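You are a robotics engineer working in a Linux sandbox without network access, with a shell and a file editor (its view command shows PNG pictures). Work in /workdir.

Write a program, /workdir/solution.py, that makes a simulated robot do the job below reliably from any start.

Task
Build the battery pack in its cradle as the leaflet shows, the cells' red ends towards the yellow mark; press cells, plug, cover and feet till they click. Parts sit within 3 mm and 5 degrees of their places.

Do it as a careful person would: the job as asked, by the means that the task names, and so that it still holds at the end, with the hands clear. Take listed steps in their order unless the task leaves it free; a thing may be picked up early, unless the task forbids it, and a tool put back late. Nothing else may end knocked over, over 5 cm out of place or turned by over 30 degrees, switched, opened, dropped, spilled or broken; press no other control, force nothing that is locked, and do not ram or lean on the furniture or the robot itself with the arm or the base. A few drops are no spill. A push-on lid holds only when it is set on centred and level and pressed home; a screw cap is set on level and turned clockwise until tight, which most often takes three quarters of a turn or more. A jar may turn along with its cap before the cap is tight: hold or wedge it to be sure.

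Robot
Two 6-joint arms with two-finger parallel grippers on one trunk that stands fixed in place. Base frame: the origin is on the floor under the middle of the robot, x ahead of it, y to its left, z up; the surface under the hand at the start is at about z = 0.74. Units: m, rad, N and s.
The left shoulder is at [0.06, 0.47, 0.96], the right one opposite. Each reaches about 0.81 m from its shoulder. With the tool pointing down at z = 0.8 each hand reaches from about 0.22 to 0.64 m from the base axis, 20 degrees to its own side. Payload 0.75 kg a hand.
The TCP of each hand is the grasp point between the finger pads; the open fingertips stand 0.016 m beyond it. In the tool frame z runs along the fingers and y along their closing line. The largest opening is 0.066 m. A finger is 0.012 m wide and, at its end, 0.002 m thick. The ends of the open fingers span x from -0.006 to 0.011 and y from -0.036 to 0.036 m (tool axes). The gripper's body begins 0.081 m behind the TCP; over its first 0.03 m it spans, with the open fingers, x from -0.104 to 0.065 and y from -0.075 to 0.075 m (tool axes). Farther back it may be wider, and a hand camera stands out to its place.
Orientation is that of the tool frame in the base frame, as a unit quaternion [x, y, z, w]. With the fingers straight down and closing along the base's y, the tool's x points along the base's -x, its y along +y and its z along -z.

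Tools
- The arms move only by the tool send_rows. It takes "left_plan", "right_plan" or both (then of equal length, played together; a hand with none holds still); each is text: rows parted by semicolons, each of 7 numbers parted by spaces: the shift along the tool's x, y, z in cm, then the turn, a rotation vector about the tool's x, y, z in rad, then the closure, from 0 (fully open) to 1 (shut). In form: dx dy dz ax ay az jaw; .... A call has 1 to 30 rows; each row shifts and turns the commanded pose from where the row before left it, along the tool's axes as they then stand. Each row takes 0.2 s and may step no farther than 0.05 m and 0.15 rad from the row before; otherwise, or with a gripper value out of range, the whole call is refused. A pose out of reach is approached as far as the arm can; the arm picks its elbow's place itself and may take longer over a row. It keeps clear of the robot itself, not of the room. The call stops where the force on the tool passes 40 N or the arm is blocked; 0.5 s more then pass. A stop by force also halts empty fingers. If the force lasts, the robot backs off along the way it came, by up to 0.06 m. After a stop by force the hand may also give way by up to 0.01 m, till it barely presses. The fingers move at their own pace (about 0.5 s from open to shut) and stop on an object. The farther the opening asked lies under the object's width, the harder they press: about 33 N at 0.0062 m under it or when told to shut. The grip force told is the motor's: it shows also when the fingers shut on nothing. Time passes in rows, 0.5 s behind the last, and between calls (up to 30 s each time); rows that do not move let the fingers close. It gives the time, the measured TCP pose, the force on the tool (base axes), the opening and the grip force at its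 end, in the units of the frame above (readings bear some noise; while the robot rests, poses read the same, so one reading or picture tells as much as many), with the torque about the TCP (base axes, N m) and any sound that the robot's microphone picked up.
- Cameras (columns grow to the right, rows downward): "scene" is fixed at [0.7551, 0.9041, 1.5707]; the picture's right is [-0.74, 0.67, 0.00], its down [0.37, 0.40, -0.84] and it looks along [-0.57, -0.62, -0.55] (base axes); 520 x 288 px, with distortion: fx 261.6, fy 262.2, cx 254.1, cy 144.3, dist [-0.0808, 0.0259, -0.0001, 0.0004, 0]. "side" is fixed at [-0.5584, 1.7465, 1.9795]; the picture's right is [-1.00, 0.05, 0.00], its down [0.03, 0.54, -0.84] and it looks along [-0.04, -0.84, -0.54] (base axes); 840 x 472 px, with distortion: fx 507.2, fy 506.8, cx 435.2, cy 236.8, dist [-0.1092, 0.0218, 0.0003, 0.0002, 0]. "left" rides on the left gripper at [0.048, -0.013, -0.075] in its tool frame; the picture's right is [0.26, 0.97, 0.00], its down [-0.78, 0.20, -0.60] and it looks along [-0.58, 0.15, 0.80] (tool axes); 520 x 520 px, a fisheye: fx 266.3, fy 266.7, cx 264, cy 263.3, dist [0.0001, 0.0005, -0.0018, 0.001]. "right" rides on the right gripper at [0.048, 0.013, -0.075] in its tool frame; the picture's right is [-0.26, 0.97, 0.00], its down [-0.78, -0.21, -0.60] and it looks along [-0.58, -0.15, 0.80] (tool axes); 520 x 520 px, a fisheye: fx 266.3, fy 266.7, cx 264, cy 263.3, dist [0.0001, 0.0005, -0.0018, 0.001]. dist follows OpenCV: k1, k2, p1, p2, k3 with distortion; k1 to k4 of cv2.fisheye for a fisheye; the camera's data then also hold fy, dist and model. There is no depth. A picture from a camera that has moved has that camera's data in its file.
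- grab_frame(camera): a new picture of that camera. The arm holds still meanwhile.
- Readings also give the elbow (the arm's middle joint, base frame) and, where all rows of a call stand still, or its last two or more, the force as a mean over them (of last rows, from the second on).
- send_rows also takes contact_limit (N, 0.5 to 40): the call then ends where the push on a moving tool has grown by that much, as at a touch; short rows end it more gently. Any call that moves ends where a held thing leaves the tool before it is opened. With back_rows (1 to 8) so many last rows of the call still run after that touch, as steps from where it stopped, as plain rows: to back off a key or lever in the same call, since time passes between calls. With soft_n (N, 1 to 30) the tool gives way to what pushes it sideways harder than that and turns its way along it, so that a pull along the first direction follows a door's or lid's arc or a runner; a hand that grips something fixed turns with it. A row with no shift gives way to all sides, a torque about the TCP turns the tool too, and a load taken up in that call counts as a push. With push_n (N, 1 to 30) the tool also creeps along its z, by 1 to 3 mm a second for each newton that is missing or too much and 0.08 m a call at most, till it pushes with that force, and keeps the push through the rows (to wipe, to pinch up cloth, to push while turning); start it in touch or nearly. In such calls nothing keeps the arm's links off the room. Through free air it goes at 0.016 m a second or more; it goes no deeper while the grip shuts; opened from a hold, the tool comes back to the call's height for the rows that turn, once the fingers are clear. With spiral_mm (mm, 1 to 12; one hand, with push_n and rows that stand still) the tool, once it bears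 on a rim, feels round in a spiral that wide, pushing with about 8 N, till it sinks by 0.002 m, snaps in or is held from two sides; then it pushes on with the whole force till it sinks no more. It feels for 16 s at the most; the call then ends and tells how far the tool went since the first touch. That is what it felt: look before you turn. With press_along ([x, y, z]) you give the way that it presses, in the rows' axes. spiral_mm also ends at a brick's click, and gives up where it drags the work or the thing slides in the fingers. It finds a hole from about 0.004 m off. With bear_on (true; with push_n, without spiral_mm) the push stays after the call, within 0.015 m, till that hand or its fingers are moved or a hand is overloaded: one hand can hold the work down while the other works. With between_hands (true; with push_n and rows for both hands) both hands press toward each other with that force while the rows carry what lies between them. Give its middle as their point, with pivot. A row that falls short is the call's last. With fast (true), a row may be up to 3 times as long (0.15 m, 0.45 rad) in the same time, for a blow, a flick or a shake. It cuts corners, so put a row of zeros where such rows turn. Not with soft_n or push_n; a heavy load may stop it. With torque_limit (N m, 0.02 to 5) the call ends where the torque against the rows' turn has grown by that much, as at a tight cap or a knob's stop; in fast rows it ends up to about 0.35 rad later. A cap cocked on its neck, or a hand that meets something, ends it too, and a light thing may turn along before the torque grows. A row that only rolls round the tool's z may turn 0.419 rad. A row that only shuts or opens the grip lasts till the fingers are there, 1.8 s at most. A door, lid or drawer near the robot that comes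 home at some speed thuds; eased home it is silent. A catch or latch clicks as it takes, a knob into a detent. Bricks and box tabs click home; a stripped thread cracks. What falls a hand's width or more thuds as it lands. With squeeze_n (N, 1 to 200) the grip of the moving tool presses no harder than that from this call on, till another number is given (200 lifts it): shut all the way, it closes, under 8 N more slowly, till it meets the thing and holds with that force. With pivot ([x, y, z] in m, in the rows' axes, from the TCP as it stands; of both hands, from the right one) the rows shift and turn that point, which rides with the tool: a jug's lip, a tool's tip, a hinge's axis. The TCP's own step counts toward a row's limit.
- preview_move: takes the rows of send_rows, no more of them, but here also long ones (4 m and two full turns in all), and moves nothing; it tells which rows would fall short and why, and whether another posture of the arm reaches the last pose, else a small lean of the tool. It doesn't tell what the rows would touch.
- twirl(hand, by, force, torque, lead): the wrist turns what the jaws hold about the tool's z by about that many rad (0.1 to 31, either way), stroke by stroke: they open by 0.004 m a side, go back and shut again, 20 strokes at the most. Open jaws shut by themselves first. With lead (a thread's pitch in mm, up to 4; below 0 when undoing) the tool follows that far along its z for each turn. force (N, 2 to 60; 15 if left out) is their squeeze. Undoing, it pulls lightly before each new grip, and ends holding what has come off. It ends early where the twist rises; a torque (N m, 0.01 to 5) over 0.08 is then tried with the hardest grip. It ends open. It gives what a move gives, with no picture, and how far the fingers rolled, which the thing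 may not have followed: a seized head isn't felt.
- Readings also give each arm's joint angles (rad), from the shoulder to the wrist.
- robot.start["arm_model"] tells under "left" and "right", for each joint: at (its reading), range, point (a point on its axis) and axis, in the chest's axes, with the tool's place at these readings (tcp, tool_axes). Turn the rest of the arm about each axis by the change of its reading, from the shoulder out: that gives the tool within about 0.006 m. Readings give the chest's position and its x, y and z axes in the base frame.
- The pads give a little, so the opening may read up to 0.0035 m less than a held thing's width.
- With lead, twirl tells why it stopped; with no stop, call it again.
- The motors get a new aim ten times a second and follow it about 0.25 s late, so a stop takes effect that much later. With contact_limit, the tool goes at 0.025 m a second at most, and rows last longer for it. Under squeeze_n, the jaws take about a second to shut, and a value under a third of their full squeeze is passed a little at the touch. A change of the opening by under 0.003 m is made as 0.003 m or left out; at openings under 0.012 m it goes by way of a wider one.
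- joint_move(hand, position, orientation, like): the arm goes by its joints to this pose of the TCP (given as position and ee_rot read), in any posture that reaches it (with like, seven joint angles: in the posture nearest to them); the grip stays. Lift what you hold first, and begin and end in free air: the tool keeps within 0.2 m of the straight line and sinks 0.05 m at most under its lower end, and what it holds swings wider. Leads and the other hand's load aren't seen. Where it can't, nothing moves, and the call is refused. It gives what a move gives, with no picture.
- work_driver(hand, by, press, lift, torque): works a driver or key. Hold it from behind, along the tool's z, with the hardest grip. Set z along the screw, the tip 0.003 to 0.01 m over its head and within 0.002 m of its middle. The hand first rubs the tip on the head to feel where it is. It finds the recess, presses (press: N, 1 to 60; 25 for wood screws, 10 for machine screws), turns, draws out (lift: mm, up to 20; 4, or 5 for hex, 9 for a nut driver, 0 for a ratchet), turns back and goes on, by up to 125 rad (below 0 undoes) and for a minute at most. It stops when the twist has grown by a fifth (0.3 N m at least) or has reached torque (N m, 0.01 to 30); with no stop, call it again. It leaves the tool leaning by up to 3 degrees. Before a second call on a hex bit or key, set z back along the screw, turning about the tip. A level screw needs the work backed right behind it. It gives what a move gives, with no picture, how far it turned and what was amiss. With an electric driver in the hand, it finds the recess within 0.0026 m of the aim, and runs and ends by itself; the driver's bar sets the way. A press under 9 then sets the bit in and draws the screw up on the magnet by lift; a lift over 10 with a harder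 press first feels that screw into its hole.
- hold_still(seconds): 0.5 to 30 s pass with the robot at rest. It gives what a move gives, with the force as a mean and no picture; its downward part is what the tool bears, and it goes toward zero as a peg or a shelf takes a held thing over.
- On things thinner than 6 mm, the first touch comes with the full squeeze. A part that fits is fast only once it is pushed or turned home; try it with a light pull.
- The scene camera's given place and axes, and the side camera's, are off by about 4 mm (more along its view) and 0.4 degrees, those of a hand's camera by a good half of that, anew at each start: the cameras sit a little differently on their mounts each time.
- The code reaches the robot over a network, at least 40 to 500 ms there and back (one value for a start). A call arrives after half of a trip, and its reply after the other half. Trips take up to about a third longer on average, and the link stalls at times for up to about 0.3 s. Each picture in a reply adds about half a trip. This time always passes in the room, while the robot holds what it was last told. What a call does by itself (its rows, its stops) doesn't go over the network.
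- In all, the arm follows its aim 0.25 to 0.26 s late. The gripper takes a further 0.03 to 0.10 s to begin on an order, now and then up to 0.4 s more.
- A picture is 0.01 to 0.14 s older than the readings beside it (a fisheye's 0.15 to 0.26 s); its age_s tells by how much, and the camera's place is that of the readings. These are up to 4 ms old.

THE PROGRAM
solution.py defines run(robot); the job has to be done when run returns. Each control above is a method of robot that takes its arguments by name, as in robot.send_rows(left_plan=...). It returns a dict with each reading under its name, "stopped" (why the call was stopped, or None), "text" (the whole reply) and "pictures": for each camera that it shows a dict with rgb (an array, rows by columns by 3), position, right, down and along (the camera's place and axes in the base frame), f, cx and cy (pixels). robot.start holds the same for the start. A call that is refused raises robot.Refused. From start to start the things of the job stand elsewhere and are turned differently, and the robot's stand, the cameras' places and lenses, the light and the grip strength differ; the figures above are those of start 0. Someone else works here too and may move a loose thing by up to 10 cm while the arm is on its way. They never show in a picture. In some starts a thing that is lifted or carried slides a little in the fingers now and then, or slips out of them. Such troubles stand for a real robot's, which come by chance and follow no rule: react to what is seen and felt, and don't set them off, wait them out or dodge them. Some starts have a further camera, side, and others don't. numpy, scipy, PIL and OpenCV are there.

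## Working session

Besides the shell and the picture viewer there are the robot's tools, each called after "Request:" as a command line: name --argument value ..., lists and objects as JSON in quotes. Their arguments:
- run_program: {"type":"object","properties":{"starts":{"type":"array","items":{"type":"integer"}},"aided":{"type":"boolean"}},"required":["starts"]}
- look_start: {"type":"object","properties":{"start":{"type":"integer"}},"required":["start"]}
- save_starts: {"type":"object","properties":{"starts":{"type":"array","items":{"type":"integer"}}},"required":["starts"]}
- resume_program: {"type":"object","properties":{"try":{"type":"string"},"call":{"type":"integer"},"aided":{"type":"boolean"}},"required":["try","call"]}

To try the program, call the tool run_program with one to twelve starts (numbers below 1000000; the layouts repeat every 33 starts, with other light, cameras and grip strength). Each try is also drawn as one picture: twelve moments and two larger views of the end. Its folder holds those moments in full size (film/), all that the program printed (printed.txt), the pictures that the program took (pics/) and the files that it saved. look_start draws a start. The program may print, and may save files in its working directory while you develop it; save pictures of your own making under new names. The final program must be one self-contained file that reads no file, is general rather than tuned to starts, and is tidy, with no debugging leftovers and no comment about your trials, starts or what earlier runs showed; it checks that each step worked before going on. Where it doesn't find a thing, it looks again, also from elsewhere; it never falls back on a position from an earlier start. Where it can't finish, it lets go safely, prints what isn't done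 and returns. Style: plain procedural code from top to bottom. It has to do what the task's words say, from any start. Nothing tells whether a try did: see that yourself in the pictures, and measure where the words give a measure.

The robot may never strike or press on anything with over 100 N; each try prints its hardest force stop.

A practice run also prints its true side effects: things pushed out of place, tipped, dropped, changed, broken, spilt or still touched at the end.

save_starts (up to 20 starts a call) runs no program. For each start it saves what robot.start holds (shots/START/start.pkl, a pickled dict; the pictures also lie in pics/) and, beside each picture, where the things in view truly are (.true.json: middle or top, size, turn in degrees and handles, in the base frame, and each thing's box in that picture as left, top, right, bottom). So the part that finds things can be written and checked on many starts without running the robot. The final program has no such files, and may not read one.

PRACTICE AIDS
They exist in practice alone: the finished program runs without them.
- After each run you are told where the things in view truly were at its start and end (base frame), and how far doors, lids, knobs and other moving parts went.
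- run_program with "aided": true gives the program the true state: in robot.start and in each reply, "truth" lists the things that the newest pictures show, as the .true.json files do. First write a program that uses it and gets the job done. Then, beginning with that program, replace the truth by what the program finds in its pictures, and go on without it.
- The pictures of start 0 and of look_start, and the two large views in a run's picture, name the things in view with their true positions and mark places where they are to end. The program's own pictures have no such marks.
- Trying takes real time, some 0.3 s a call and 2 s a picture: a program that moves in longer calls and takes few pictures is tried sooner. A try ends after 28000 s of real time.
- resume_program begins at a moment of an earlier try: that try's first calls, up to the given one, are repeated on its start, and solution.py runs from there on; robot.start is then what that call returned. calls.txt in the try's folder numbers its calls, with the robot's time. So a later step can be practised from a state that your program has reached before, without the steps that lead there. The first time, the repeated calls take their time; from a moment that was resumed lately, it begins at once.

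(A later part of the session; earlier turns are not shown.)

```bash
cd /workdir; cat src/a_base.py src/b_see.py
```

```text
"""Builds the battery pack: shell, six cells, board, plug, cover and two feet, in the leaflet's order.

The arms calibrate themselves on the cradle. Every part is then found in the hand cameras, measured
again in the fingers, brought over its seat, pressed home and checked in a last picture.
Poses are 4 x 4 matrices; lengths are in metres unless a name or comment says otherwise.
"""
import cv2
import numpy as np
from scipy.spatial.transform import Rotation

HANDS = ('left', 'right')
SIDE = {'left': 1, 'right': -1}
OTHER = {'left': 'right', 'right': 'left'}
MM = 0.001
DEG = np.pi / 180
TABLE = 0.74
WIDEST = 0.066

S = {}  # everything that the program knows; filled by run()


# ---------------------------------------------------------------- poses

def rx(a):
    return np.array([[1, 0, 0], [0, np.cos(a), -np.sin(a)], [0, np.sin(a), np.cos(a)]])


def ry(a):
    return np.array([[np.cos(a), 0, np.sin(a)], [0, 1, 0], [-np.sin(a), 0, np.cos(a)]])


def rz(a):
    return np.array([[np.cos(a), -np.sin(a), 0], [np.sin(a), np.cos(a), 0], [0, 0, 1]])


def rot(vector):
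    return cv2.Rodrigues(np.array(vector, float))[0]


def rotvec(R):
    return Rotation.from_matrix(R).as_rotvec()


def pose(R=np.eye(3), p=(0, 0, 0)):
    M = np.eye(4)
    M[:3, :3], M[:3, 3] = R, p
    return M


def shift(x=0.0, y=0.0, z=0.0):
    return pose(p=(x, y, z))


def inv(M):
    return pose(M[:3, :3].T, -M[:3, :3].T @ M[:3, 3])


def apply(M, points):
    return np.asarray(points, float) @ M[:3, :3].T + M[:3, 3]


def twist(x):
    return pose(rot(x[3:]), x[:3])


def untwist(M):
    return np.r_[M[:3, 3], rotvec(M[:3, :3])]


def yaw_of(M):
    return np.arctan2(M[1, 0], M[0, 0])


def wrap(a):
    return (a + np.pi) % (2 * np.pi) - np.pi


def unit(v):
    return v / (np.linalg.norm(v, axis=-1, keepdims=True) + 1e-12)


def orthonormal(R):
    u, _, v = np.linalg.svd(R)
    return u @ v


def lying(x, y, z, yaw):
    return pose(rz(yaw), (x, y, z))


# ---------------------------------------------------------------- the arms

DOWN = np.diag([-1.0, 1.0, -1.0])
FLANGE = ry(-np.pi / 2) @ DOWN
UPPER_ARM, ELBOW_BEND, FOREARM, HAND_LENGTH = 0.30585, 0.19595, 0.3, 0.1998
REACH = 0.596  # shoulder to wrist, with the elbow still a little bent
# Friction holds a joint while its aim leads it by something between these two angles.
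BAND = np.array([[-2.6, -31, -1.5, -2.5, -7.5, -3], [2.6, 8, 7.5, 2.5, -2.5, 3]]) * 1e-3
STIFFNESS = np.array([80.0, 210.0, 260.0, 60.0, 80.0, 30.0])  # N m per rad


def shoulder(hand):
    return np.array([0.06, 0.47 * SIDE[hand], 0.96])


def forward(hand, q):
    """Tool pose and Jacobian at the six joint angles q."""
    base = shoulder(hand)
    A = rz(q[0])
    elbow = base + (A @ ry(q[1] + ELBOW_BEND))[:, 2] * UPPER_ARM
    B = A @ ry(q[1] + q[2] - np.pi / 2)
    wrist = elbow + B[:, 0] * FOREARM
    C = B @ rx(q[3])
    D = C @ ry(q[4])
    R = D @ rx(q[5]) @ FLANGE
    p = wrist + R[:, 2] * HAND_LENGTH
    axes = np.array([A[:, 2], A[:, 1], A[:, 1], B[:, 0], C[:, 1], D[:, 0]])
    arms = p - np.array([base, base, elbow, wrist, wrist, wrist])
    return pose(R, p), np.hstack([np.cross(axes, arms), axes]).T


def wrist_of(hand, M):
    return M[:3, 3] - M[:3, 2] * HAND_LENGTH - shoulder(hand)


def joints(hand, M):
    """Joint angles for a tool pose, with the elbow up."""
    w = wrist_of(hand, M)
    bend = np.arccos(np.clip((w @ w - UPPER_ARM ** 2 - FOREARM ** 2) / (2 * UPPER_ARM * FOREARM), -1, 1))
    lean = np.arctan2(np.hypot(w[0], w[1]), w[2])
    lean -= np.arctan2(FOREARM * np.sin(bend), UPPER_ARM + FOREARM * np.cos(bend))
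    q = [np.arctan2(w[1], w[0]), lean - ELBOW_BEND, bend + ELBOW_BEND]
    W = (rz(q[0]) @ ry(q[1] + q[2] - np.pi / 2)).T @ M[:3, :3] @ FLANGE.T
    return np.array(q + [np.arctan2(W[1, 0], -W[2, 0]), np.arccos(np.clip(W[0, 0], -1, 1)),
                         np.arctan2(W[0, 1], W[0, 2])])


def read_pose(hand):
    reading = S['reading']
    return pose(Rotation.from_quat(reading[hand + '_ee_rot']).as_matrix(), reading[hand + '_position'])


def true_pose(hand, as_read):
    return forward(hand, joints(hand, as_read) + S['offsets'][hand])[0]


def tool(hand):
    """Where the tool truly is."""
    return true_pose(hand, read_pose(hand))


def opening(hand):
    return S['reading'][hand + '_gripper_width']


def in_reach(hand, M, reach=REACH):
    if not 0.22 < np.linalg.norm(wrist_of(hand, M)) < reach:
        return False
    q = joints(hand, M)
    return abs(q[3]) < 1.3 and 0.3 < q[4] < 2.1 and abs(q[5]) < 2.88 and q[2] < 2.9


def pulled_in(hand, M, reach=REACH):
    """The pose, drawn towards the shoulder as far as is needed to reach it."""
    w = wrist_of(hand, M)
    keep = min(1.0, np.sqrt(max(reach ** 2 - w[2] ** 2, 0.01)) / np.hypot(w[0], w[1]))
    return shift(*(w[:2] * (keep - 1))) @ M


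def read_joints(hand):
    return joints(hand, read_pose(hand))


def send(paths, **options):
    """Plays the aims in paths (hand: list of poses); returns the last reply."""
    steps = {}
    for hand, path in paths.items():
        steps[hand] = []
        for aim in path:
            step = untwist(inv(S['aim'][hand]) @ aim)
            count = int(max(np.linalg.norm(step[:3]) / 0.049, np.linalg.norm(step[3:]) / 0.147)) + 1
            parts = [twist(step * i / count) for i in range(count + 1)]
            steps[hand] += [untwist(inv(a) @ b) for a, b in zip(parts, parts[1:])]
            S['aim'][hand] = aim
    count = max(len(rows) for rows in steps.values())
    heard = ''
    for first in range(0, count, 30):
        plans = {}
        for hand, rows in steps.items():
            rows = (rows + [np.zeros(6)] * (count - len(rows)))[first:first + 30]
            plans[hand + '_plan'] = '; '.join(
                ' '.join('%.5f' % v for v in [*row[:3] * 100, *row[3:], 1 - S['jaw'][hand] / WIDEST]) for row in rows)
        reply = S['robot'].send_rows(**plans, **options)
        S['reading'].update(reply)
        S['clicks'] += sum(line.count('snap') + line.count('click') for line in reply['text'].split('\n') if line.startswith('heard'))
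        if reply['stopped']:
            S['aim'].update({hand: read_pose(hand) for hand in paths})
            break
    return reply


def route(hand, start, end, pace):
    """Poses from start to end along a line, turning the way that the wrist's roll allows."""
    turn = joints(hand, end) - joints(hand, start)
    spin = Rotation.from_matrix(end[:3, :3] @ start[:3, :3].T).as_quat()
    spin = turn[0] - turn[5] + wrap(2 * np.arctan2(spin[2], spin[3]) - turn[0] + turn[5])
    tilt = rotvec(start[:3, :3].T @ rz(-spin) @ end[:3, :3])
    line = end[:3, 3] - start[:3, 3]
    count = int(max(np.linalg.norm(line) / pace, (abs(spin) + np.linalg.norm(tilt)) / 0.13)) + 1
    reach = np.clip(max(np.linalg.norm(wrist_of(hand, M)) + 1e-6 for M in (start, end)), REACH, 0.603)
    return [pulled_in(hand, pose(rz(spin * t) @ start[:3, :3] @ rot(tilt * t), start[:3, 3] + line * t), reach)
            for t in np.arange(1, count + 1) / count]


def aim_for(hand, q, lead):
    """The aim under which the joints come to rest at q; lead is 1 for a rising joint, -1 for a falling one."""
    low, high = S['band'][hand]
    q = q + (low + high) / 2 + lead * (high - low) / 2
    q[2] = max(q[2], ELBOW_BEND + 0.1)
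    return forward(hand, q)[0]


def aims(hand, targets, pace):
    """The aims that bring the tool through the true poses in targets, with friction allowed for."""
    now, here = read_joints(hand), tool(hand)
    low, high = S['band'][hand]
    lead = np.clip((2 * (joints(hand, S['aim'][hand]) - now) - low - high) / (high - low), -1, 1)
    path = []
    for target in targets:
        for M in route(hand, here, target, pace):
            goal = joints(hand, M) - S['offsets'][hand]
            before, lead = lead, np.clip(lead + (goal - now) / 0.0015, -1, 1)
            if abs(lead[1] - before[1]) > 0.7:
                path.append(aim_for(hand, now, lead))
            path.append(aim_for(hand, goal, lead))
            now, here = goal, M
    S['goal'][hand] = now, lead
    return path + path[-1:]


def learn_friction(hand):
    """Shifts the friction band by part of what the last move in free air has missed."""
    goal, lead = S['goal'][hand]
    miss = np.clip(goal - read_joints(hand), -0.015, 0.015)
    band = S['band'][hand] + 0.45 * miss
    band[:, 1] += 0.35 * miss[1] * lead[1] * np.array([-1, 1])
    S['band'][hand] = np.clip(band, BAND - 0.03, BAND + 0.03)
    S['band'][hand][0, 1] = min(S['band'][hand][0, 1], S['band'][hand][1, 1] - 0.01)


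def move(hand, *targets, pace=0.035, free=True):
    reply = send({hand: aims(hand, targets, pace)})
    if free and not reply['stopped']:
        learn_friction(hand)
    return reply


def move_both(targets):
    return send({hand: aims(hand, targets[hand], 0.035) for hand in HANDS})


def push(hand, force, rows=4, sink=0.0):
    """Bears on what lies under the tool with a force (base axes), rising over some rows."""
    q = read_joints(hand)
    J = forward(hand, q + S['offsets'][hand])[1]
    way = np.linalg.solve(J, np.r_[unit(np.array(force, float)), 0, 0, 0])
    load = J[:3].T @ force / STIFFNESS + way * sink
    path = [aim_for(hand, q + load * i / rows, np.tanh(way * 2)) for i in range(1, rows + 1)]
    return send({hand: path + path[-1:]})


def relax(hand):
    """Takes the load off the joints without moving them."""
    return send({hand: [aim_for(hand, read_joints(hand), np.zeros(6))]})


def set_jaw(hand, width, **options):
    S['jaw'][hand] = float(np.clip(width, 0, WIDEST))
    return send({hand: [S['aim'][hand]] * 2}, **options)


def anchor(hand):
    """Gives the arm a known aim, near where it stands."""
    M = shift(z=0.005) @ read_pose(hand)
    try:
        S['reading'].update(S['robot'].joint_move(hand=hand, position=M[:3, 3].tolist(),
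                                                  orientation=Rotation.from_matrix(M[:3, :3]).as_quat().tolist()))
        S['aim'][hand] = M
    except S['robot'].Refused:
        pass


# ---------------------------------------------------------------- pictures

MOUNT = {hand: pose(orthonormal([[0.2563 * s, -0.7757, -0.5766], [0.9666, 0.2057 * s, 0.1529 * s], [0, -0.5966, 0.8026]]),
                    (0.0475, -0.0125 * s, -0.0746)) for hand, s in SIDE.items()}
# Corners of a hull around one open finger, in the tool frame (mm).
FINGER_HULL = MM * np.array([[9, 32.5, 16.8], [0, 32.2, 15.4], [-22, 35, -60], [-22, 38, -80], [12.5, 64, -22],
                             [13, 95, -42], [16, 95, -62], [18, 38, -80]])


def pixels(lens, points):
    """Fisheye projection of points in the camera frame."""
    r = np.hypot(points[..., 0], points[..., 1]) + 1e-12
    angle = np.arctan2(r, points[..., 2])
    k, t = lens['dist'], angle * angle
    scale = angle * (1 + t * (k[0] + t * (k[1] + t * (k[2] + t * k[3])))) / r
    return np.stack([lens['cx'] + lens['f'] * scale * points[..., 0],
                     lens['cy'] + lens['fy'] * scale * points[..., 1]], -1)


def sample(image, at):
    flat = at.reshape(-1, 2).astype(np.float32)
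    count = len(flat)
    flat = np.vstack([flat, np.zeros((1024 - count % 1024, 2), np.float32)]).reshape(-1, 1024, 2)
    values = cv2.remap(image, flat, None, cv2.INTER_LINEAR)
    return values.reshape(flat.shape[0] * 1024, -1)[:count].reshape(at.shape[:-1] + image.shape[2:])


def mount(hand):
    """The camera's pose in the tool frame."""
    return MOUNT[hand] @ twist(S['mount'][hand])


def eye(picture):
    """The camera's true pose when it took the picture."""
    return true_pose(picture['hand'], picture['tool']) @ mount(picture['hand'])


def free_view(picture):
    """Mask of the pixels that show neither the gripper nor the black rim."""
    height, width = picture['rgb'].shape[:2]
    v, u = np.mgrid[:height, :width]
    u, v = (u - picture['cx']) / picture['f'], (v - picture['cy']) / picture['fy']
    rays = np.dstack([u, v, np.hypot(u, v) / np.tan(np.hypot(u, v) + 1e-9)]) @ mount(picture['hand'])[:3, :3].T
    free = ((np.hypot(u, v) < 1.1) & (unit(rays)[..., 2] > 0.02)).astype(np.uint8)
    mix = np.linspace(0, 1, 12)[:, None, None, None]
    for side in (1, -1):
        hull = (FINGER_HULL - [0, (WIDEST - picture['opening']) / 2, 0]) * [1, side, 1]
        points = apply(inv(mount(picture['hand'])), (hull[:, None] * mix + hull[None] * (1 - mix)).reshape(-1, 3))
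        flat = cv2.convexHull((points[:, :2] / np.maximum(points[:, 2:], 0.002)).astype(np.float32))[:, 0]
        rim = unit(np.c_[flat, np.ones(len(flat))])
        rim = (rim[:, None] * (1 - mix[:, 0, 0]) + np.roll(rim, -1, 0)[:, None] * mix[:, 0, 0]).reshape(-1, 3)
        cv2.fillPoly(free, [np.int32(np.round(pixels(picture, rim)))], 0)
    return cv2.erode(free, np.ones((5, 5), np.uint8), borderValue=0).astype(np.float32)


def prepare(hand, raw, width):
    picture = {key: raw[key] for key in ('rgb', 'f', 'fy', 'cx', 'cy', 'dist')}
    camera = pose(orthonormal(np.stack([raw['right'], raw['down'], raw['along']], 1)), raw['position'])
    picture.update(hand=hand, tool=camera @ inv(MOUNT[hand]), opening=width)
    picture['smooth'] = cv2.GaussianBlur(raw['rgb'].astype(np.float32), (0, 0), 0.7)
    picture['free'] = free_view(picture)
    return picture


def look(hand):
    return prepare(hand, S['robot'].grab_frame(camera=hand)['pictures'][hand], opening(hand))


def bench_grey(picture):
    """The colour that the bare bench has, or would have, at each pixel."""
    camera = eye(picture)
    places = plane(np.clip(camera[:2, 3], (0.42, -0.45), (0.5, 0.15)), (0.2, 0.3), TABLE, 6 * MM)
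    at = pixels(picture, apply(inv(camera), places.reshape(-1, 3)))
    at = at[sample(picture['free'], at) > 0.99]
    colour = np.log(sample(picture['smooth'], at) + 4)
    level = colour.mean(1)
    tint = colour - level[:, None]
    grey = (np.abs(tint).max(1) < 0.2) & (level > np.log(55))
    if grey.sum() < 50:
        return np.full(3, 140.0)
    terms = lambda u, v: np.stack([1 + 0 * u, u, v, u * u, u * v, v * v], -1)
    A = terms(*(at / 260 - 1).T)
    field, own_tint = np.r_[np.percentile(level[grey], 40), np.zeros(5)], np.median(tint[grey], 0)
    for tolerance in (0.2, 0.15, 0.12, 0.1):
        bare = (np.abs(level - A @ field) < tolerance) & (np.abs(tint - own_tint).max(1) < tolerance / 3)
        if bare.sum() > 20:
            field = np.linalg.solve(A[bare].T @ A[bare] + np.diag([0, 3, 3, 8, 8, 8]), A[bare].T @ level[bare])
            own_tint = np.median(tint[bare], 0)
    v, u = np.mgrid[:picture['rgb'].shape[0], :picture['rgb'].shape[1]] / 260 - 1
    return np.exp((terms(u, v) @ field)[..., None] + own_tint)


def layers(picture):
    """For each colour that matters, how surely each pixel has it; level is the log of its brightness."""
    if 'layers' not in picture:
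        r, g, b = np.moveaxis(np.log((picture['smooth'] + 4) / bench_grey(picture)), -1, 0).astype(np.float32)
        level = (r + g + b) / 3
        ramp = lambda value, low, high: np.clip((value - low) / (high - low), 0, 1)
        tint = np.maximum(np.abs(r - g), np.abs(b - g))
        picture['layers'] = {
            'green': ramp(np.minimum(g - r, g - b + 0.1), 0.15, 0.35) * ramp(g, -1.5, -1.1),
            'red': ramp(r - g, 0.45, 0.7) * ramp(r, -1.0, -0.7),
            'yellow': ramp(g - b, 0.35, 0.55) * ramp(r - g, -0.08, 0) * ramp(r - g, 0.55, 0.4) * ramp(r, -0.6, -0.4),
            'blue': ramp(np.minimum(b - r, b - g + 0.2), 0.25, 0.45) * ramp(b, -0.9, -0.6),
            'dark': ramp(level, -0.55, -0.8) * ramp(tint, 0.45, 0.3),
            'cream': ramp(r, 0.06, 0.2) * ramp(r - g, 0.3, 0.2),
            'gold': ramp(g - b, 0.06, 0.25) * ramp(r, -0.25, 0) * ramp(r - g, 0.4, 0.3) * ramp(r - g, -0.08, -0.02),
            'plain': ramp(tint, 0.13, 0.08) * ramp(level, 0.2, 0.13) * ramp(level, -0.55, -0.4),
            'floor': ramp(r - b, 0.25, 0.4) * ramp(r - g, 0.12, 0.2) * ramp(r - g, 0.8, 0.65),
            'strange': np.maximum.reduce([ramp(tint, 0.12, 0.2), ramp(level, 0.18, 0.25), ramp(level, -0.9, -1.2)]),
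            'level': np.clip(level, -0.5, 0.2)}
    return picture['layers']


def plane(middle, half, z, step):
    """A grid of points at height z, with columns along x."""
    x, y = np.meshgrid(*(np.arange(c - h, c + h + 1e-9, step) for c, h in zip(middle, half)))
    return np.dstack([x, y, z + 0 * x]).astype(np.float32)


def evidence(pictures, places, names, taken=()):
    """The named layers at the places, the nearest views counting most, and where anything was seen.

    What the things taken cover in a picture is left out."""
    total, sums = 1e-9, dict.fromkeys(names, 0)
    for picture in pictures:
        points = apply(inv(eye(picture)), places)
        at = pixels(picture, points).astype(np.float32)
        free = cv2.remap(picture['free'] * ~covered(picture, taken), at, None, cv2.INTER_LINEAR) > 0.99
        weight = free / (10 * np.linalg.norm(points, axis=-1)) ** 6
        total = total + weight
        for name in names:
            sums[name] = sums[name] + weight * cv2.remap(layers(picture)[name], at, None, cv2.INTER_LINEAR)
    return {name: (value / total).astype(np.float32) for name, value in sums.items()}, total > 1e-6


# ---------------------------------------------------------------- fitting outlines
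# An outline is an array with one row for each edge point: place, direction of the edge, a direction
# that points out of the thing, and the mix of red, green and blue that is higher inside than outside.

BRIGHT = np.ones(3) / 3
DARK = -BRIGHT
YELLOW = np.array([0.5, 0.5, -1])
GREEN = np.array([-0.6, 1, -0.4])
RED = np.array([1, -0.6, -0.4])
BLUE = np.array([-0.8, -0.2, 1])


def edge(a, b, outward, colour, step=3.0, margin=1.0):
    """Edge points from a to b, both in mm."""
    a, b = np.array(a, float), np.array(b, float)
    length = np.linalg.norm(b - a)
    t = np.linspace(margin / length, 1 - margin / length, max(2, int(length / step)))[:, None]
    return np.hstack([(a + (b - a) * t) * MM, np.tile(np.r_[(b - a) / length, outward, colour], (len(t), 1))])


def rectangle(x0, x1, y0, y1, z, colour, step=3.0, margin=1.0):
    return np.vstack([edge((x0, y0, z), (x1, y0, z), (0, -1, 0), colour, step, margin),
                      edge((x0, y1, z), (x1, y1, z), (0, 1, 0), colour, step, margin),
                      edge((x0, y0, z), (x0, y1, z), (-1, 0, 0), colour, step, margin),
                      edge((x1, y0, z), (x1, y1, z), (1, 0, 0), colour, step, margin)])


def box_outline(low, high, viewer, colour, step=3.0, inner=False):
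    """The silhouette of a box (mm) as seen from viewer (m); with inner, its other visible edges too."""
    corners = np.array([low, high], float)
    facing = np.array([viewer / MM < corners[0], viewer / MM > corners[1]])
    edges = []
    for along, i, j in ((0, 1, 2), (1, 0, 2), (2, 0, 1)):
        for si, sj in ((0, 0), (0, 1), (1, 0), (1, 1)):
            if facing[si, i] != facing[sj, j] or inner and facing[si, i]:
                ends, outward = corners.copy(), np.zeros(3)
                ends[:, i], ends[:, j] = corners[si, i], corners[sj, j]
                outward[[i, j]] = 2 * si - 1, 2 * sj - 1
                edges.append(edge(ends[0], ends[1], outward, colour, step, 0.6))
    return np.vstack(edges) if edges else np.zeros((0, 12))


def hidden(points, viewer, boxes):
    """Which points lie behind one of the boxes, each given as (pose, low corner, high corner)."""
    behind = np.zeros(len(points), bool)
    for frame, low, high in boxes:
        origin = apply(inv(frame), viewer)
        rays = apply(inv(frame), points) - origin + 1e-12
        near, far = np.sort([(np.array(low) - origin) / rays, (np.array(high) - origin) / rays], 0)
        behind |= near.max(1) < np.minimum(far.min(1), 0.995)
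    return behind


def find_edges(picture, M, outline, radius):
    """For each outline point the best edge within radius pixels: place, normal, strength, in view."""
    P = outline[:, :3]
    at = pixels(picture, apply(M, P))
    along = unit(pixels(picture, apply(M, P + outline[:, 3:6] * 1e-4)) - at)
    normal = along[:, ::-1] * [1, -1]
    normal *= np.sign(((pixels(picture, apply(M, P + outline[:, 6:9] * 1e-4)) - at) * normal).sum(1))[:, None]
    steps = np.arange(-radius - 1, radius + 1.01, 0.5)
    comb = (at[:, None, None] + steps[:, None, None] * normal[:, None, None]
            + np.array([-1.3, 0, 1.3])[:, None] * along[:, None, None])
    profile = (sample(picture['smooth'], comb).mean(2) * outline[:, None, 9:]).sum(2)
    free = sample(picture['free'], comb[:, :, 1]) > 0.99
    slope = (profile[:, :-2] - profile[:, 2:]) * (free[:, :-2] & free[:, 2:])
    peaks = slope[:, 1:-1] * ((slope[:, 1:-1] >= slope[:, :-2]) & (slope[:, 1:-1] >= slope[:, 2:]))
    best = (peaks * (1 - 0.5 * (steps[2:-2] / radius) ** 2)).argmax(1)
    rows = np.arange(len(P))
    a, b, c = (slope[rows, best + i] for i in range(3))
    offset = steps[best + 2] + 0.25 * np.clip((a - c) / (a - 2 * b + c - 1e-6), -1, 1)
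    middle = len(steps) // 2
    return at + offset[:, None] * normal, normal, peaks[rows, best], free[:, middle - 2:middle + 3].all(1)


def fit(pictures, shape, start, spread, boxes=(), radii=(7, 5, 3, 2, 2), least=3.0):
    """Fits shape (viewer -> outline) near the pose start; spread is the prior's deviation in start's axes.

    Gives the pose, the information that the pictures hold on it, the number of edge points
    that agree, and their share of those in view."""
    prior = np.diag(1 / np.square(spread))
    X, info, count, in_view = start, np.zeros((6, 6)), 0, 0
    for radius in radii:
        views = []
        for picture in pictures:
            camera = eye(picture)
            outline = shape(apply(inv(X), camera[:3, 3]))
            outline = outline[~hidden(apply(X, outline[:, :3]), camera[:3, 3], boxes)]
            if len(outline) > 5:
                views.append((picture, inv(camera), outline[:, :3], *find_edges(picture, inv(camera) @ X, outline, radius)))
        for _ in range(3):
            info, pull, count, in_view = np.zeros((6, 6)), np.zeros(6), 0, 0
            for picture, to_camera, P, found, normal, strength, free in views:
                M = to_camera @ X
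                points = apply(M, P)
                at = pixels(picture, points)
                miss = ((at - found) * normal).sum(1)
                slope = np.stack([((pixels(picture, points + d * 1e-5) - at) * normal).sum(1) for d in M[:3, :3].T], 1) / 1e-5
                J = np.hstack([slope, np.cross(P, slope)])
                trust = free * np.clip(strength / least - 1, 0, 1)
                weight = trust / (1 + (miss / (0.3 * radius)) ** 2) ** 2 / (0.45 * radius) ** 2
                info, pull = info + J.T @ (J * weight[:, None]), pull + J.T @ (weight * miss)
                count, in_view = count + int(((trust > 0) & (np.abs(miss) < 1)).sum()), in_view + free.sum()
            X = X @ twist(-np.linalg.solve(info + prior, pull + prior @ untwist(inv(start) @ X)))
    return {'pose': X, 'info': info, 'count': count, 'share': count / max(in_view, 1)}


def scan(picture, shape, start, reach, turn, boxes=()):
    """The pose on the plane of start, within reach and turn of it, where the outline meets most edges."""
    camera = eye(picture)
    outline = shape(apply(inv(start), camera[:3, 3]))
    outline = outline[~hidden(apply(start, outline[:, :3]), camera[:3, 3], boxes)]
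    outline = outline[::max(1, len(outline) // 70)]
    if len(outline) < 6:
        return start
    blurred = cv2.GaussianBlur(picture['smooth'], (0, 0), 1.5)
    slopes = [cv2.Sobel(blurred, -1, dx, 1 - dx) / 8 * picture['free'][..., None] for dx in (1, 0)]
    step = max(3.0 * np.linalg.norm(camera[:3, 3] - start[:3, 3]) / picture['f'], reach / 14)
    grid = np.arange(-int(reach / step), int(reach / step) + 1) * step
    shifts = np.stack(np.meshgrid(grid, grid, [0]), -1).reshape(-1, 3)
    turns = int(turn * np.abs(outline[:, :2]).max() / step / 1.5) + 1
    best = (-1, start)
    for angle in np.linspace(-turn, turn, 2 * turns + 1):
        X = start @ pose(rz(angle))
        M = inv(camera) @ X
        points = apply(M, outline[:, :3])
        at = pixels(picture, points)
        normal = unit(pixels(picture, apply(M, outline[:, :3] + outline[:, 3:6] * 1e-4)) - at)[:, ::-1] * [1, -1]
        normal *= np.sign(((pixels(picture, apply(M, outline[:, :3] + outline[:, 6:9] * 1e-4)) - at) * normal).sum(1))[:, None]
        moved = pixels(picture, (points + (shifts @ M[:3, :3].T)[:, None]).astype(np.float32))
        drop = -sum((sample(slopes[i], moved) * (outline[:, 9:] * normal[:, i:i + 1])).sum(2) for i in (0, 1))
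        score = np.sqrt(np.clip(drop, 0, 12)).sum(1)
        if score.max() > best[0]:
            best = (score.max(), X @ shift(*shifts[score.argmax()]))
    return best[1]
```

```bash
cd /workdir; cat src/c_shapes.py src/d_calib.py
```

```text
# ---------------------------------------------------------------- the things' shapes (mm)
# Each thing has x along its length and z up, from the middle of its underside. The shell's x points to its
# tongue, the cradle's to its mark. Cell and plug are taken from their centres: a cell's x points to its
# red end, the plug's to its comb.

# The silhouettes of the open fingers in the tool frame: ends of each edge and the way out of it.
FINGER_EDGES = [((7.5, 32.8, 16.7), (0.6, 32.4, 15.2), (0, 0, 1)), ((7.5, -33.3, 16.7), (0.6, -32.6, 15.3), (0, 0, 1)),
                ((-1.05, 32.25, 12.01), (-16.46, 36.15, -41.5), (-1, -1, 0)),
                ((-1.45, -32.28, 12.11), (-17.68, -35.61, -41.22), (-1, 1, 0)),
                ((8.62, 34.4, 14.78), (11.53, 62.45, -21.17), (1, 1, 0.5)),
                ((8.44, -34.94, 14.76), (12.53, -63.35, -20.83), (1, -1, 0.5))]
CRADLE_TOP = TABLE + 6 * MM
CRADLE_EDGES = np.vstack([rectangle(-137, 137, -39.9, 39.9, 0, BRIGHT, 4, 5),
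                          edge((135.6, -22, 0), (135.6, 22, 0), (1, 0, 0), YELLOW),
                          *(edge((128, 21.8 * s, 0), (135.6, 21.8 * s, 0), (0, s, 0), YELLOW, 2) for s in (1, -1))])
TONGUE_EDGES = np.vstack([edge((126.7, -27, 3.7), (126.7, 27, 3.7), (1, 0, 0), YELLOW, 2),
                          *(edge((111, 27.1 * s, 3.7), (126.7, 27.1 * s, 3.7), (0, s, 0), YELLOW, 2) for s in (1, -1))])
DIVIDERS = [(np.eye(4), MM * np.array([x - 1.5, y, 0]), MM * np.array([x + 1.5, y + 19, 17.5])) for x in (-105, -35, 35, 105) for y in (-24, 5)]


def cradle_shape(viewer):
    return CRADLE_EDGES


def holder_shape(viewer):
    return rectangle(-121.8, 121.8, -45.9, 45.9, 3, BLUE, 5, 4)


def shell_shape(viewer):
    """The silhouette, the tongue and the metal contacts that face the viewer."""
    body = box_outline((-110, -28.9, 0), (110, 28.9, 7), viewer, DARK)
    edges = [body[body[:, 0] < 0.1095], TONGUE_EDGES]
    for x, facing in [(bay + 33.1 * end, -end) for bay in (-70, 0, 70) for end in (1, -1)]:
        if (viewer[0] - x * MM) * facing > 0.3 * viewer[2]:
            edges += [rectangle(7.4, 15, y - 3.65, y + 3.65, x, BRIGHT, 1.7)[:, [2, 1, 0, 5, 4, 3, 8, 7, 6, 9, 10, 11]] for y in (14.5, -14.5)]
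    edges = np.vstack(edges)
    return edges[~hidden(edges[:, :3], viewer, DIVIDERS)]


def cover_shape(viewer):
    return box_outline((-110, -29, 0), (110, 29, 16.2), viewer, DARK)


def board_shape(viewer):
    return box_outline((-61.6, -0.9, 0.5), (61.6, 0.9, 18), viewer, GREEN, 2)


def plug_shape(viewer):
    return box_outline((-8, -19.9, -9.9), (8, 19.9, 9.9), viewer, BRIGHT, 1.5)


def foot_shape(viewer):
    """The top, which is lighter than the sides and than the shade around them."""
    return rectangle(-11.6, 11.6, -6.7, 6.7, 12, BRIGHT, 1.2)


def arc(x, first, last, outward, colour):
    angle = np.linspace(first, last, 11)[1:-1]
    c, s, none = np.cos(angle), np.sin(angle), 0 * angle
    return np.c_[np.c_[none + x, 8.9 * c, 8.9 * s] * MM, none, -s, c, none + outward, none, none, np.tile(colour, (9, 1))]


def cell_shape(viewer):
    middle = np.arctan2(viewer[2], viewer[1])
    half = np.arccos(min(8.9 * MM / np.hypot(viewer[1], viewer[2]), 0.9))
    near, far = (middle - 0.85 * half, middle + 0.85 * half), (middle + half, middle + 2 * np.pi - half)
    edges = [arc(21.7, *near, -1, (RED - GREEN) / 2), arc(31.4, *(far if viewer[0] > 0.032 else near), 1, RED),
             arc(-32.2, *(far if viewer[0] < -0.032 else near), -1, GREEN)]
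    for angle in (middle - half, middle + half):
        out = np.array([0, np.cos(angle), np.sin(angle)])
        edges += [edge(out * 8.9 + [a, 0, 0], out * 8.9 + [b, 0, 0], out, colour, 2)
                  for a, b, colour in ((-32, 20, GREEN), (23, 30, RED))]
    return np.vstack(edges)


SHAPES = {'cradle': cradle_shape, 'holder': holder_shape, 'shell': shell_shape, 'cover': cover_shape,
          'board': board_shape, 'plug': plug_shape, 'foot': foot_shape, 'cell': cell_shape}


def mirrored(*boxes):
    """The boxes (x0, x1, y0, y1, z0, z1) and their images on the other sides of both middle lines."""
    return [(*sorted([sx * b[0], sx * b[1]]), *sorted([sy * b[2], sy * b[3]]), *b[4:])
            for b in boxes for sx in (1, -1) for sy in (1, -1)]


# What each thing takes up; the first box is its bulk, which hides what lies behind it.
SOLIDS = {
    'cradle': [(-137, 137, -40, 40, -6, 0)] + mirrored((96, 114, 30, 37, 0, 8), (119, 126, 0, 18, 0, 8)),
    'holder': [(-122, 122, -46, 46, 0, 4)] + mirrored((0, 108, 21, 28, 0, 10), (47, 56, 34, 44, 0, 10)),
    'shell': [(-110, 128, -29, 29, 0, 3)] + mirrored(
        (0, 110, 27, 29, 0, 8), (33, 37, 5, 24, 0, 18), (103, 107, 5, 24, 0, 18), (53, 66, 0, 5, 0, 14),
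        *((x - 4, x + 4, y - 1, y + 1, 0, 13) for x in (24, 46, 94) for y in (4, 24.5))),
    'cover': [(-110, 110, -29, 29, 0, 16)] + mirrored((63.5, 92.5, 0, 9.5, 0, 21)),
    'board': [(-62, 62, -1, 1, 0, 18)],
    'plug': [(-8, 8, -20, 20, -10, 10)],
    'foot': [(-12, 12, -7, 7, 0, 12)],
    'cell': [(-32, 32, -6.8, 6.8, -6.8, 6.8)] + [(x, x + 22, -w, w, -h, h) for x in (-33, -11, 11) for w, h in ((9, 3.5), (3.5, 9))],
}


def corners(box):
    return MM * np.array([[x, y, z] for x in box[:2] for y in box[2:4] for z in box[4:]])


def bulk(thing, grow=0.0):
    box = np.reshape(SOLIDS[thing['kind']][0], (3, 2)) * MM
    return thing['pose'], box[:, 0] - grow, box[:, 1] + grow


def others(*but):
    """The bulks of all known things but those given."""
    return [bulk(thing, MM) for thing in S['things'] if not any(thing is one for one in but)
            and thing['kind'] not in ('holder', 'shell')]


def covered(picture, things, grow=2.5):
    """Mask of the pixels that the things, grown by some mm, take up."""
    mask = np.zeros(picture['rgb'].shape[:2], np.uint8)
    to_camera = inv(eye(picture))
    for thing in things:
        box = np.add(SOLIDS[thing['kind']][0], np.array([-1, 1] * 3) * (grow + 1.5 * (thing['kind'] == 'cell')))
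        box[5] += 5 * (thing['kind'] == 'shell')
        cuts = np.linspace(box[0], box[1], int((box[1] - box[0]) / 40) + 2)
        for piece in zip(cuts, cuts[1:]):
            at = pixels(picture, apply(to_camera @ thing['pose'], corners([*piece, *box[2:]])))
            cv2.fillConvexPoly(mask, cv2.convexHull(np.int32(np.round(at))), 1)
    return mask > 0


# ---------------------------------------------------------------- calibration

def fit_mount(picture):
    """Measures how the camera sits on the hand from the open fingers' silhouettes."""
    hand = picture['hand']
    mirror = np.array([1, -SIDE[hand], 1])
    outline = np.vstack([edge(a * mirror, b * mirror, out * mirror, DARK, 2, 0.5) for a, b, out in FINGER_EDGES])
    whole = dict(picture, free=np.ones_like(picture['free']))
    camera = eye(picture)
    result = fit([whole], lambda viewer: outline, camera @ inv(mount(hand)), [0.003] * 3 + [0.004] * 3,
                 radii=(14, 9, 5, 3, 2, 2))
    if result['share'] > 0.5:
        S['sightings'].append((hand, None, inv(camera) @ result['pose'], loosened(result['info'], 0.2 * MM, 0.1 * DEG)))


def loosened(info, length, angle):
    """The information that is left if a random shift and turn of that size come on top."""
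    return info @ np.linalg.inv(np.eye(6) + np.diag([length ** 2] * 3 + [angle ** 2] * 3) @ info)


def carried_over(X, origin):
    """Turns a twist about origin, in base axes, into one of the pose X in its own axes."""
    R = X[:3, :3].T
    return np.block([[R, R @ np.cross(X[:3, 3] - origin, np.eye(3))], [np.zeros((3, 3)), R]])


def calibrate():
    """Joint offsets, camera mounts and the cradle's pose that best explain all sightings."""
    spread = np.r_[[1 * DEG, 0.7 * DEG, 0.7 * DEG, 2.5 * DEG, 2.5 * DEG, 2.5 * DEG, *[2.2 * MM] * 3, *[0.25 * DEG] * 3] * 2,
                   1, 1, 1 * MM, 1]
    for _ in range(4):
        X = S['cradle']
        now = np.r_[S['offsets']['left'], S['mount']['left'], S['offsets']['right'], S['mount']['right'],
                    0, 0, X[2, 3] - CRADLE_TOP, 0]
        H, g = np.diag(spread ** -2.0), now / spread ** 2
        for hand, q, seen, info in S['sightings']:
            first = 12 * HANDS.index(hand)
            J = np.zeros((6, 28))
            frame, arm = (np.eye(4), None) if q is None else forward(hand, q + S['offsets'][hand])
            thing = np.eye(4) if q is None else X
            camera = frame @ mount(hand)
            J[:, first + 6:first + 12] = -carried_over(thing, camera[:3, 3]) @ np.kron(np.eye(2), camera[:3, :3])
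            if q is not None:
                J[:, first:first + 6] = -carried_over(X, frame[:3, 3]) @ arm
                J[:, 24:] = np.eye(6)[:, [0, 1, 2, 5]]
            miss = untwist(inv(camera @ seen) @ thing)
            weight = info / (1 + miss @ info @ miss / 25)
            H, g = H + J.T @ weight @ J, g + J.T @ weight @ miss
        step = -np.linalg.solve(H, g)
        for first, hand in zip((0, 12), HANDS):
            S['offsets'][hand] = S['offsets'][hand] + step[first:first + 6]
            S['mount'][hand] = S['mount'][hand] + step[first + 6:first + 12]
        S['cradle'] = X @ lying(*step[24:])


def note_cradle(picture, result):
    """Keeps a good fit of the cradle for the calibration."""
    if result['count'] < 50 or result['share'] < 0.55:
        return False
    S['sightings'].append((picture['hand'], joints(picture['hand'], picture['tool']), inv(eye(picture)) @ result['pose'],
                           loosened(result['info'], 0.3 * MM, 0.08 * DEG)))
    return True


def blobs(mask, places, least, most):
    """The points (x, y) of each patch of the mask whose area in mm2 lies between least and most."""
    cell = (np.linalg.norm(places[0, 1] - places[0, 0]) / MM) ** 2
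    count, labels, stats, _ = cv2.connectedComponentsWithStats(mask.astype(np.uint8))
    return [places[labels == i][:, :2] for i in range(1, count) if least < stats[i, 4] * cell < most]


def extent(points):
    """Middle, length, width and direction of the smallest rectangle around the points."""
    middle, (length, width), angle = cv2.minAreaRect((points / MM).astype(np.float32))
    if length < width:
        length, width, angle = width, length, angle + 90
    return np.array(middle) * MM, length * MM, width * MM, angle * DEG


def search_cradle(picture):
    """Looks for the cradle anywhere in the picture, beginning at each yellow patch."""
    camera = eye(picture)
    places = plane(camera[:2, 3] + 0.1 * camera[:2, 2], (0.35, 0.35), CRADLE_TOP, 1.5 * MM)
    masks, seen = evidence([picture], places, ('yellow', 'level'))
    best = {'count': 0, 'share': 0}
    for patch in blobs(masks['yellow'] > 0.5, places, 120, 900):
        middle, length, width, angle = extent(patch)
        if not 0.03 < length < 0.06 or width > 0.018:
            continue
        for yaw in (angle + np.pi / 2, angle - np.pi / 2):
            X = lying(*middle, CRADLE_TOP, yaw) @ shift(-0.131)
            plate = np.abs(apply(inv(X), places)[..., :2]) < (0.12, 0.025)
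            if np.median(np.r_[masks['level'][plate.all(-1) & seen], 0]) < 0.04:
                continue
            from_mark = lambda viewer: CRADLE_EDGES - np.r_[0.131, np.zeros(11)]
            for height in (-0.012, 0, 0.012):
                start = scan(picture, from_mark, X @ shift(0.131, 0, height), 0.004, 12 * DEG) @ shift(-0.131)
                result = fit([picture], cradle_shape, start, [0.02, 0.02, 0.015, 4 * DEG, 4 * DEG, 10 * DEG], radii=(9, 7, 5, 3, 2, 2))
                best = max(best, result, key=lambda r: r['count'] * r['share'])
    return best if best['count'] > 90 and best['share'] > 0.6 else {'count': 0, 'share': 0}


def track_cradle(picture, doubt, boxes=()):
    """Fits the cradle near where the calibration expects it; doubt is how far off that may be."""
    start = S['cradle'] if doubt < 0.003 else scan(picture, cradle_shape, S['cradle'], 2 * doubt, 6 * doubt, boxes)
    return note_cradle(picture, fit([picture], cradle_shape, start, [doubt] * 3 + [4 * doubt] * 3, boxes))


def view_pose(hand, point, distance, yaw, least_tilt=0):
    """A pose from which the camera sees the point past the fingertips, leaning no more than needed."""
    outward = unit(np.r_[point[:2] - shoulder(hand)[:2], 0])
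    for tilt in np.arange(least_tilt, 60, 4) * DEG:
        R = rot(np.cross(outward, [0, 0, 1]) * tilt) @ rz(yaw) @ DOWN
        M = pose(R, point - R @ (MOUNT[hand][:3, 3] + distance * unit(np.array([-0.2, 0.05 * SIDE[hand], 1]))))
        if in_reach(hand, M, 0.585):
            return M
    return None


def rest_pose(hand):
    return pose(DOWN, (0.27, 0.44 * SIDE[hand], 0.98))


def overview():
    """Eight pictures that cover the bench."""
    pictures = []
    for x, left_y, right_y in ((0.36, 0.24, -0.17), (0.36, 0.02, -0.42), (0.58, 0.02, -0.40), (0.58, 0.22, -0.17)):
        move_both({hand: [view_pose(hand, np.array([x, y, TABLE]), 0.32, -0.26 * SIDE[hand])]
                   for hand, y in zip(HANDS, (left_y, right_y))})
        pictures += [look(hand) for hand in HANDS]
    return pictures


def find_cradle(pictures):
    """Calibrates both arms on the cradle; tells whether each hand's camera has found it."""
    for picture in pictures[:6]:
        fit_mount(picture)
    calibrate()
    found = sorted(((search_cradle(picture), picture) for picture in pictures), key=lambda pair: -pair[0]['count'])
    result, first = found[0]
    if not result['count']:
        return False
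    S['cradle'] = lying(*result['pose'][:2, 3], CRADLE_TOP, yaw_of(result['pose']))
    for hand in (first['hand'], OTHER[first['hand']]):
        result, first = next(pair for pair in found if pair[1]['hand'] == hand)
        for along in (0.08, 0.12, 0.0):
            if not result['count']:
                move(OTHER[hand], rest_pose(OTHER[hand]))
                move(hand, view_pose(hand, apply(S['cradle'], [along, 0, 0]), 0.28, -0.26 * SIDE[hand]))
                first = look(hand)
                result = search_cradle(first)
        if not note_cradle(first, result):
            return False
        calibrate()
        for picture in pictures:
            if picture['hand'] == hand and picture is not first and track_cradle(picture, 0.006):
                calibrate()
    return True


def refine_calibration():
    """Close views of the cradle with the wrists turned both ways."""
    for hand in HANDS:
        move(OTHER[hand], rest_pose(OTHER[hand]))
        for yaw, tilt in ((-90, 24), (90, 12)):
            point = apply(S['cradle'], [-0.04 * SIDE[hand], 0, 0])
            move(hand, view_pose(hand, point, 0.21, (yaw * SIDE[hand] - 25 * SIDE[hand]) * DEG, tilt))
            picture = look(hand)
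            if track_cradle(picture, 0.005):
                calibrate()
```

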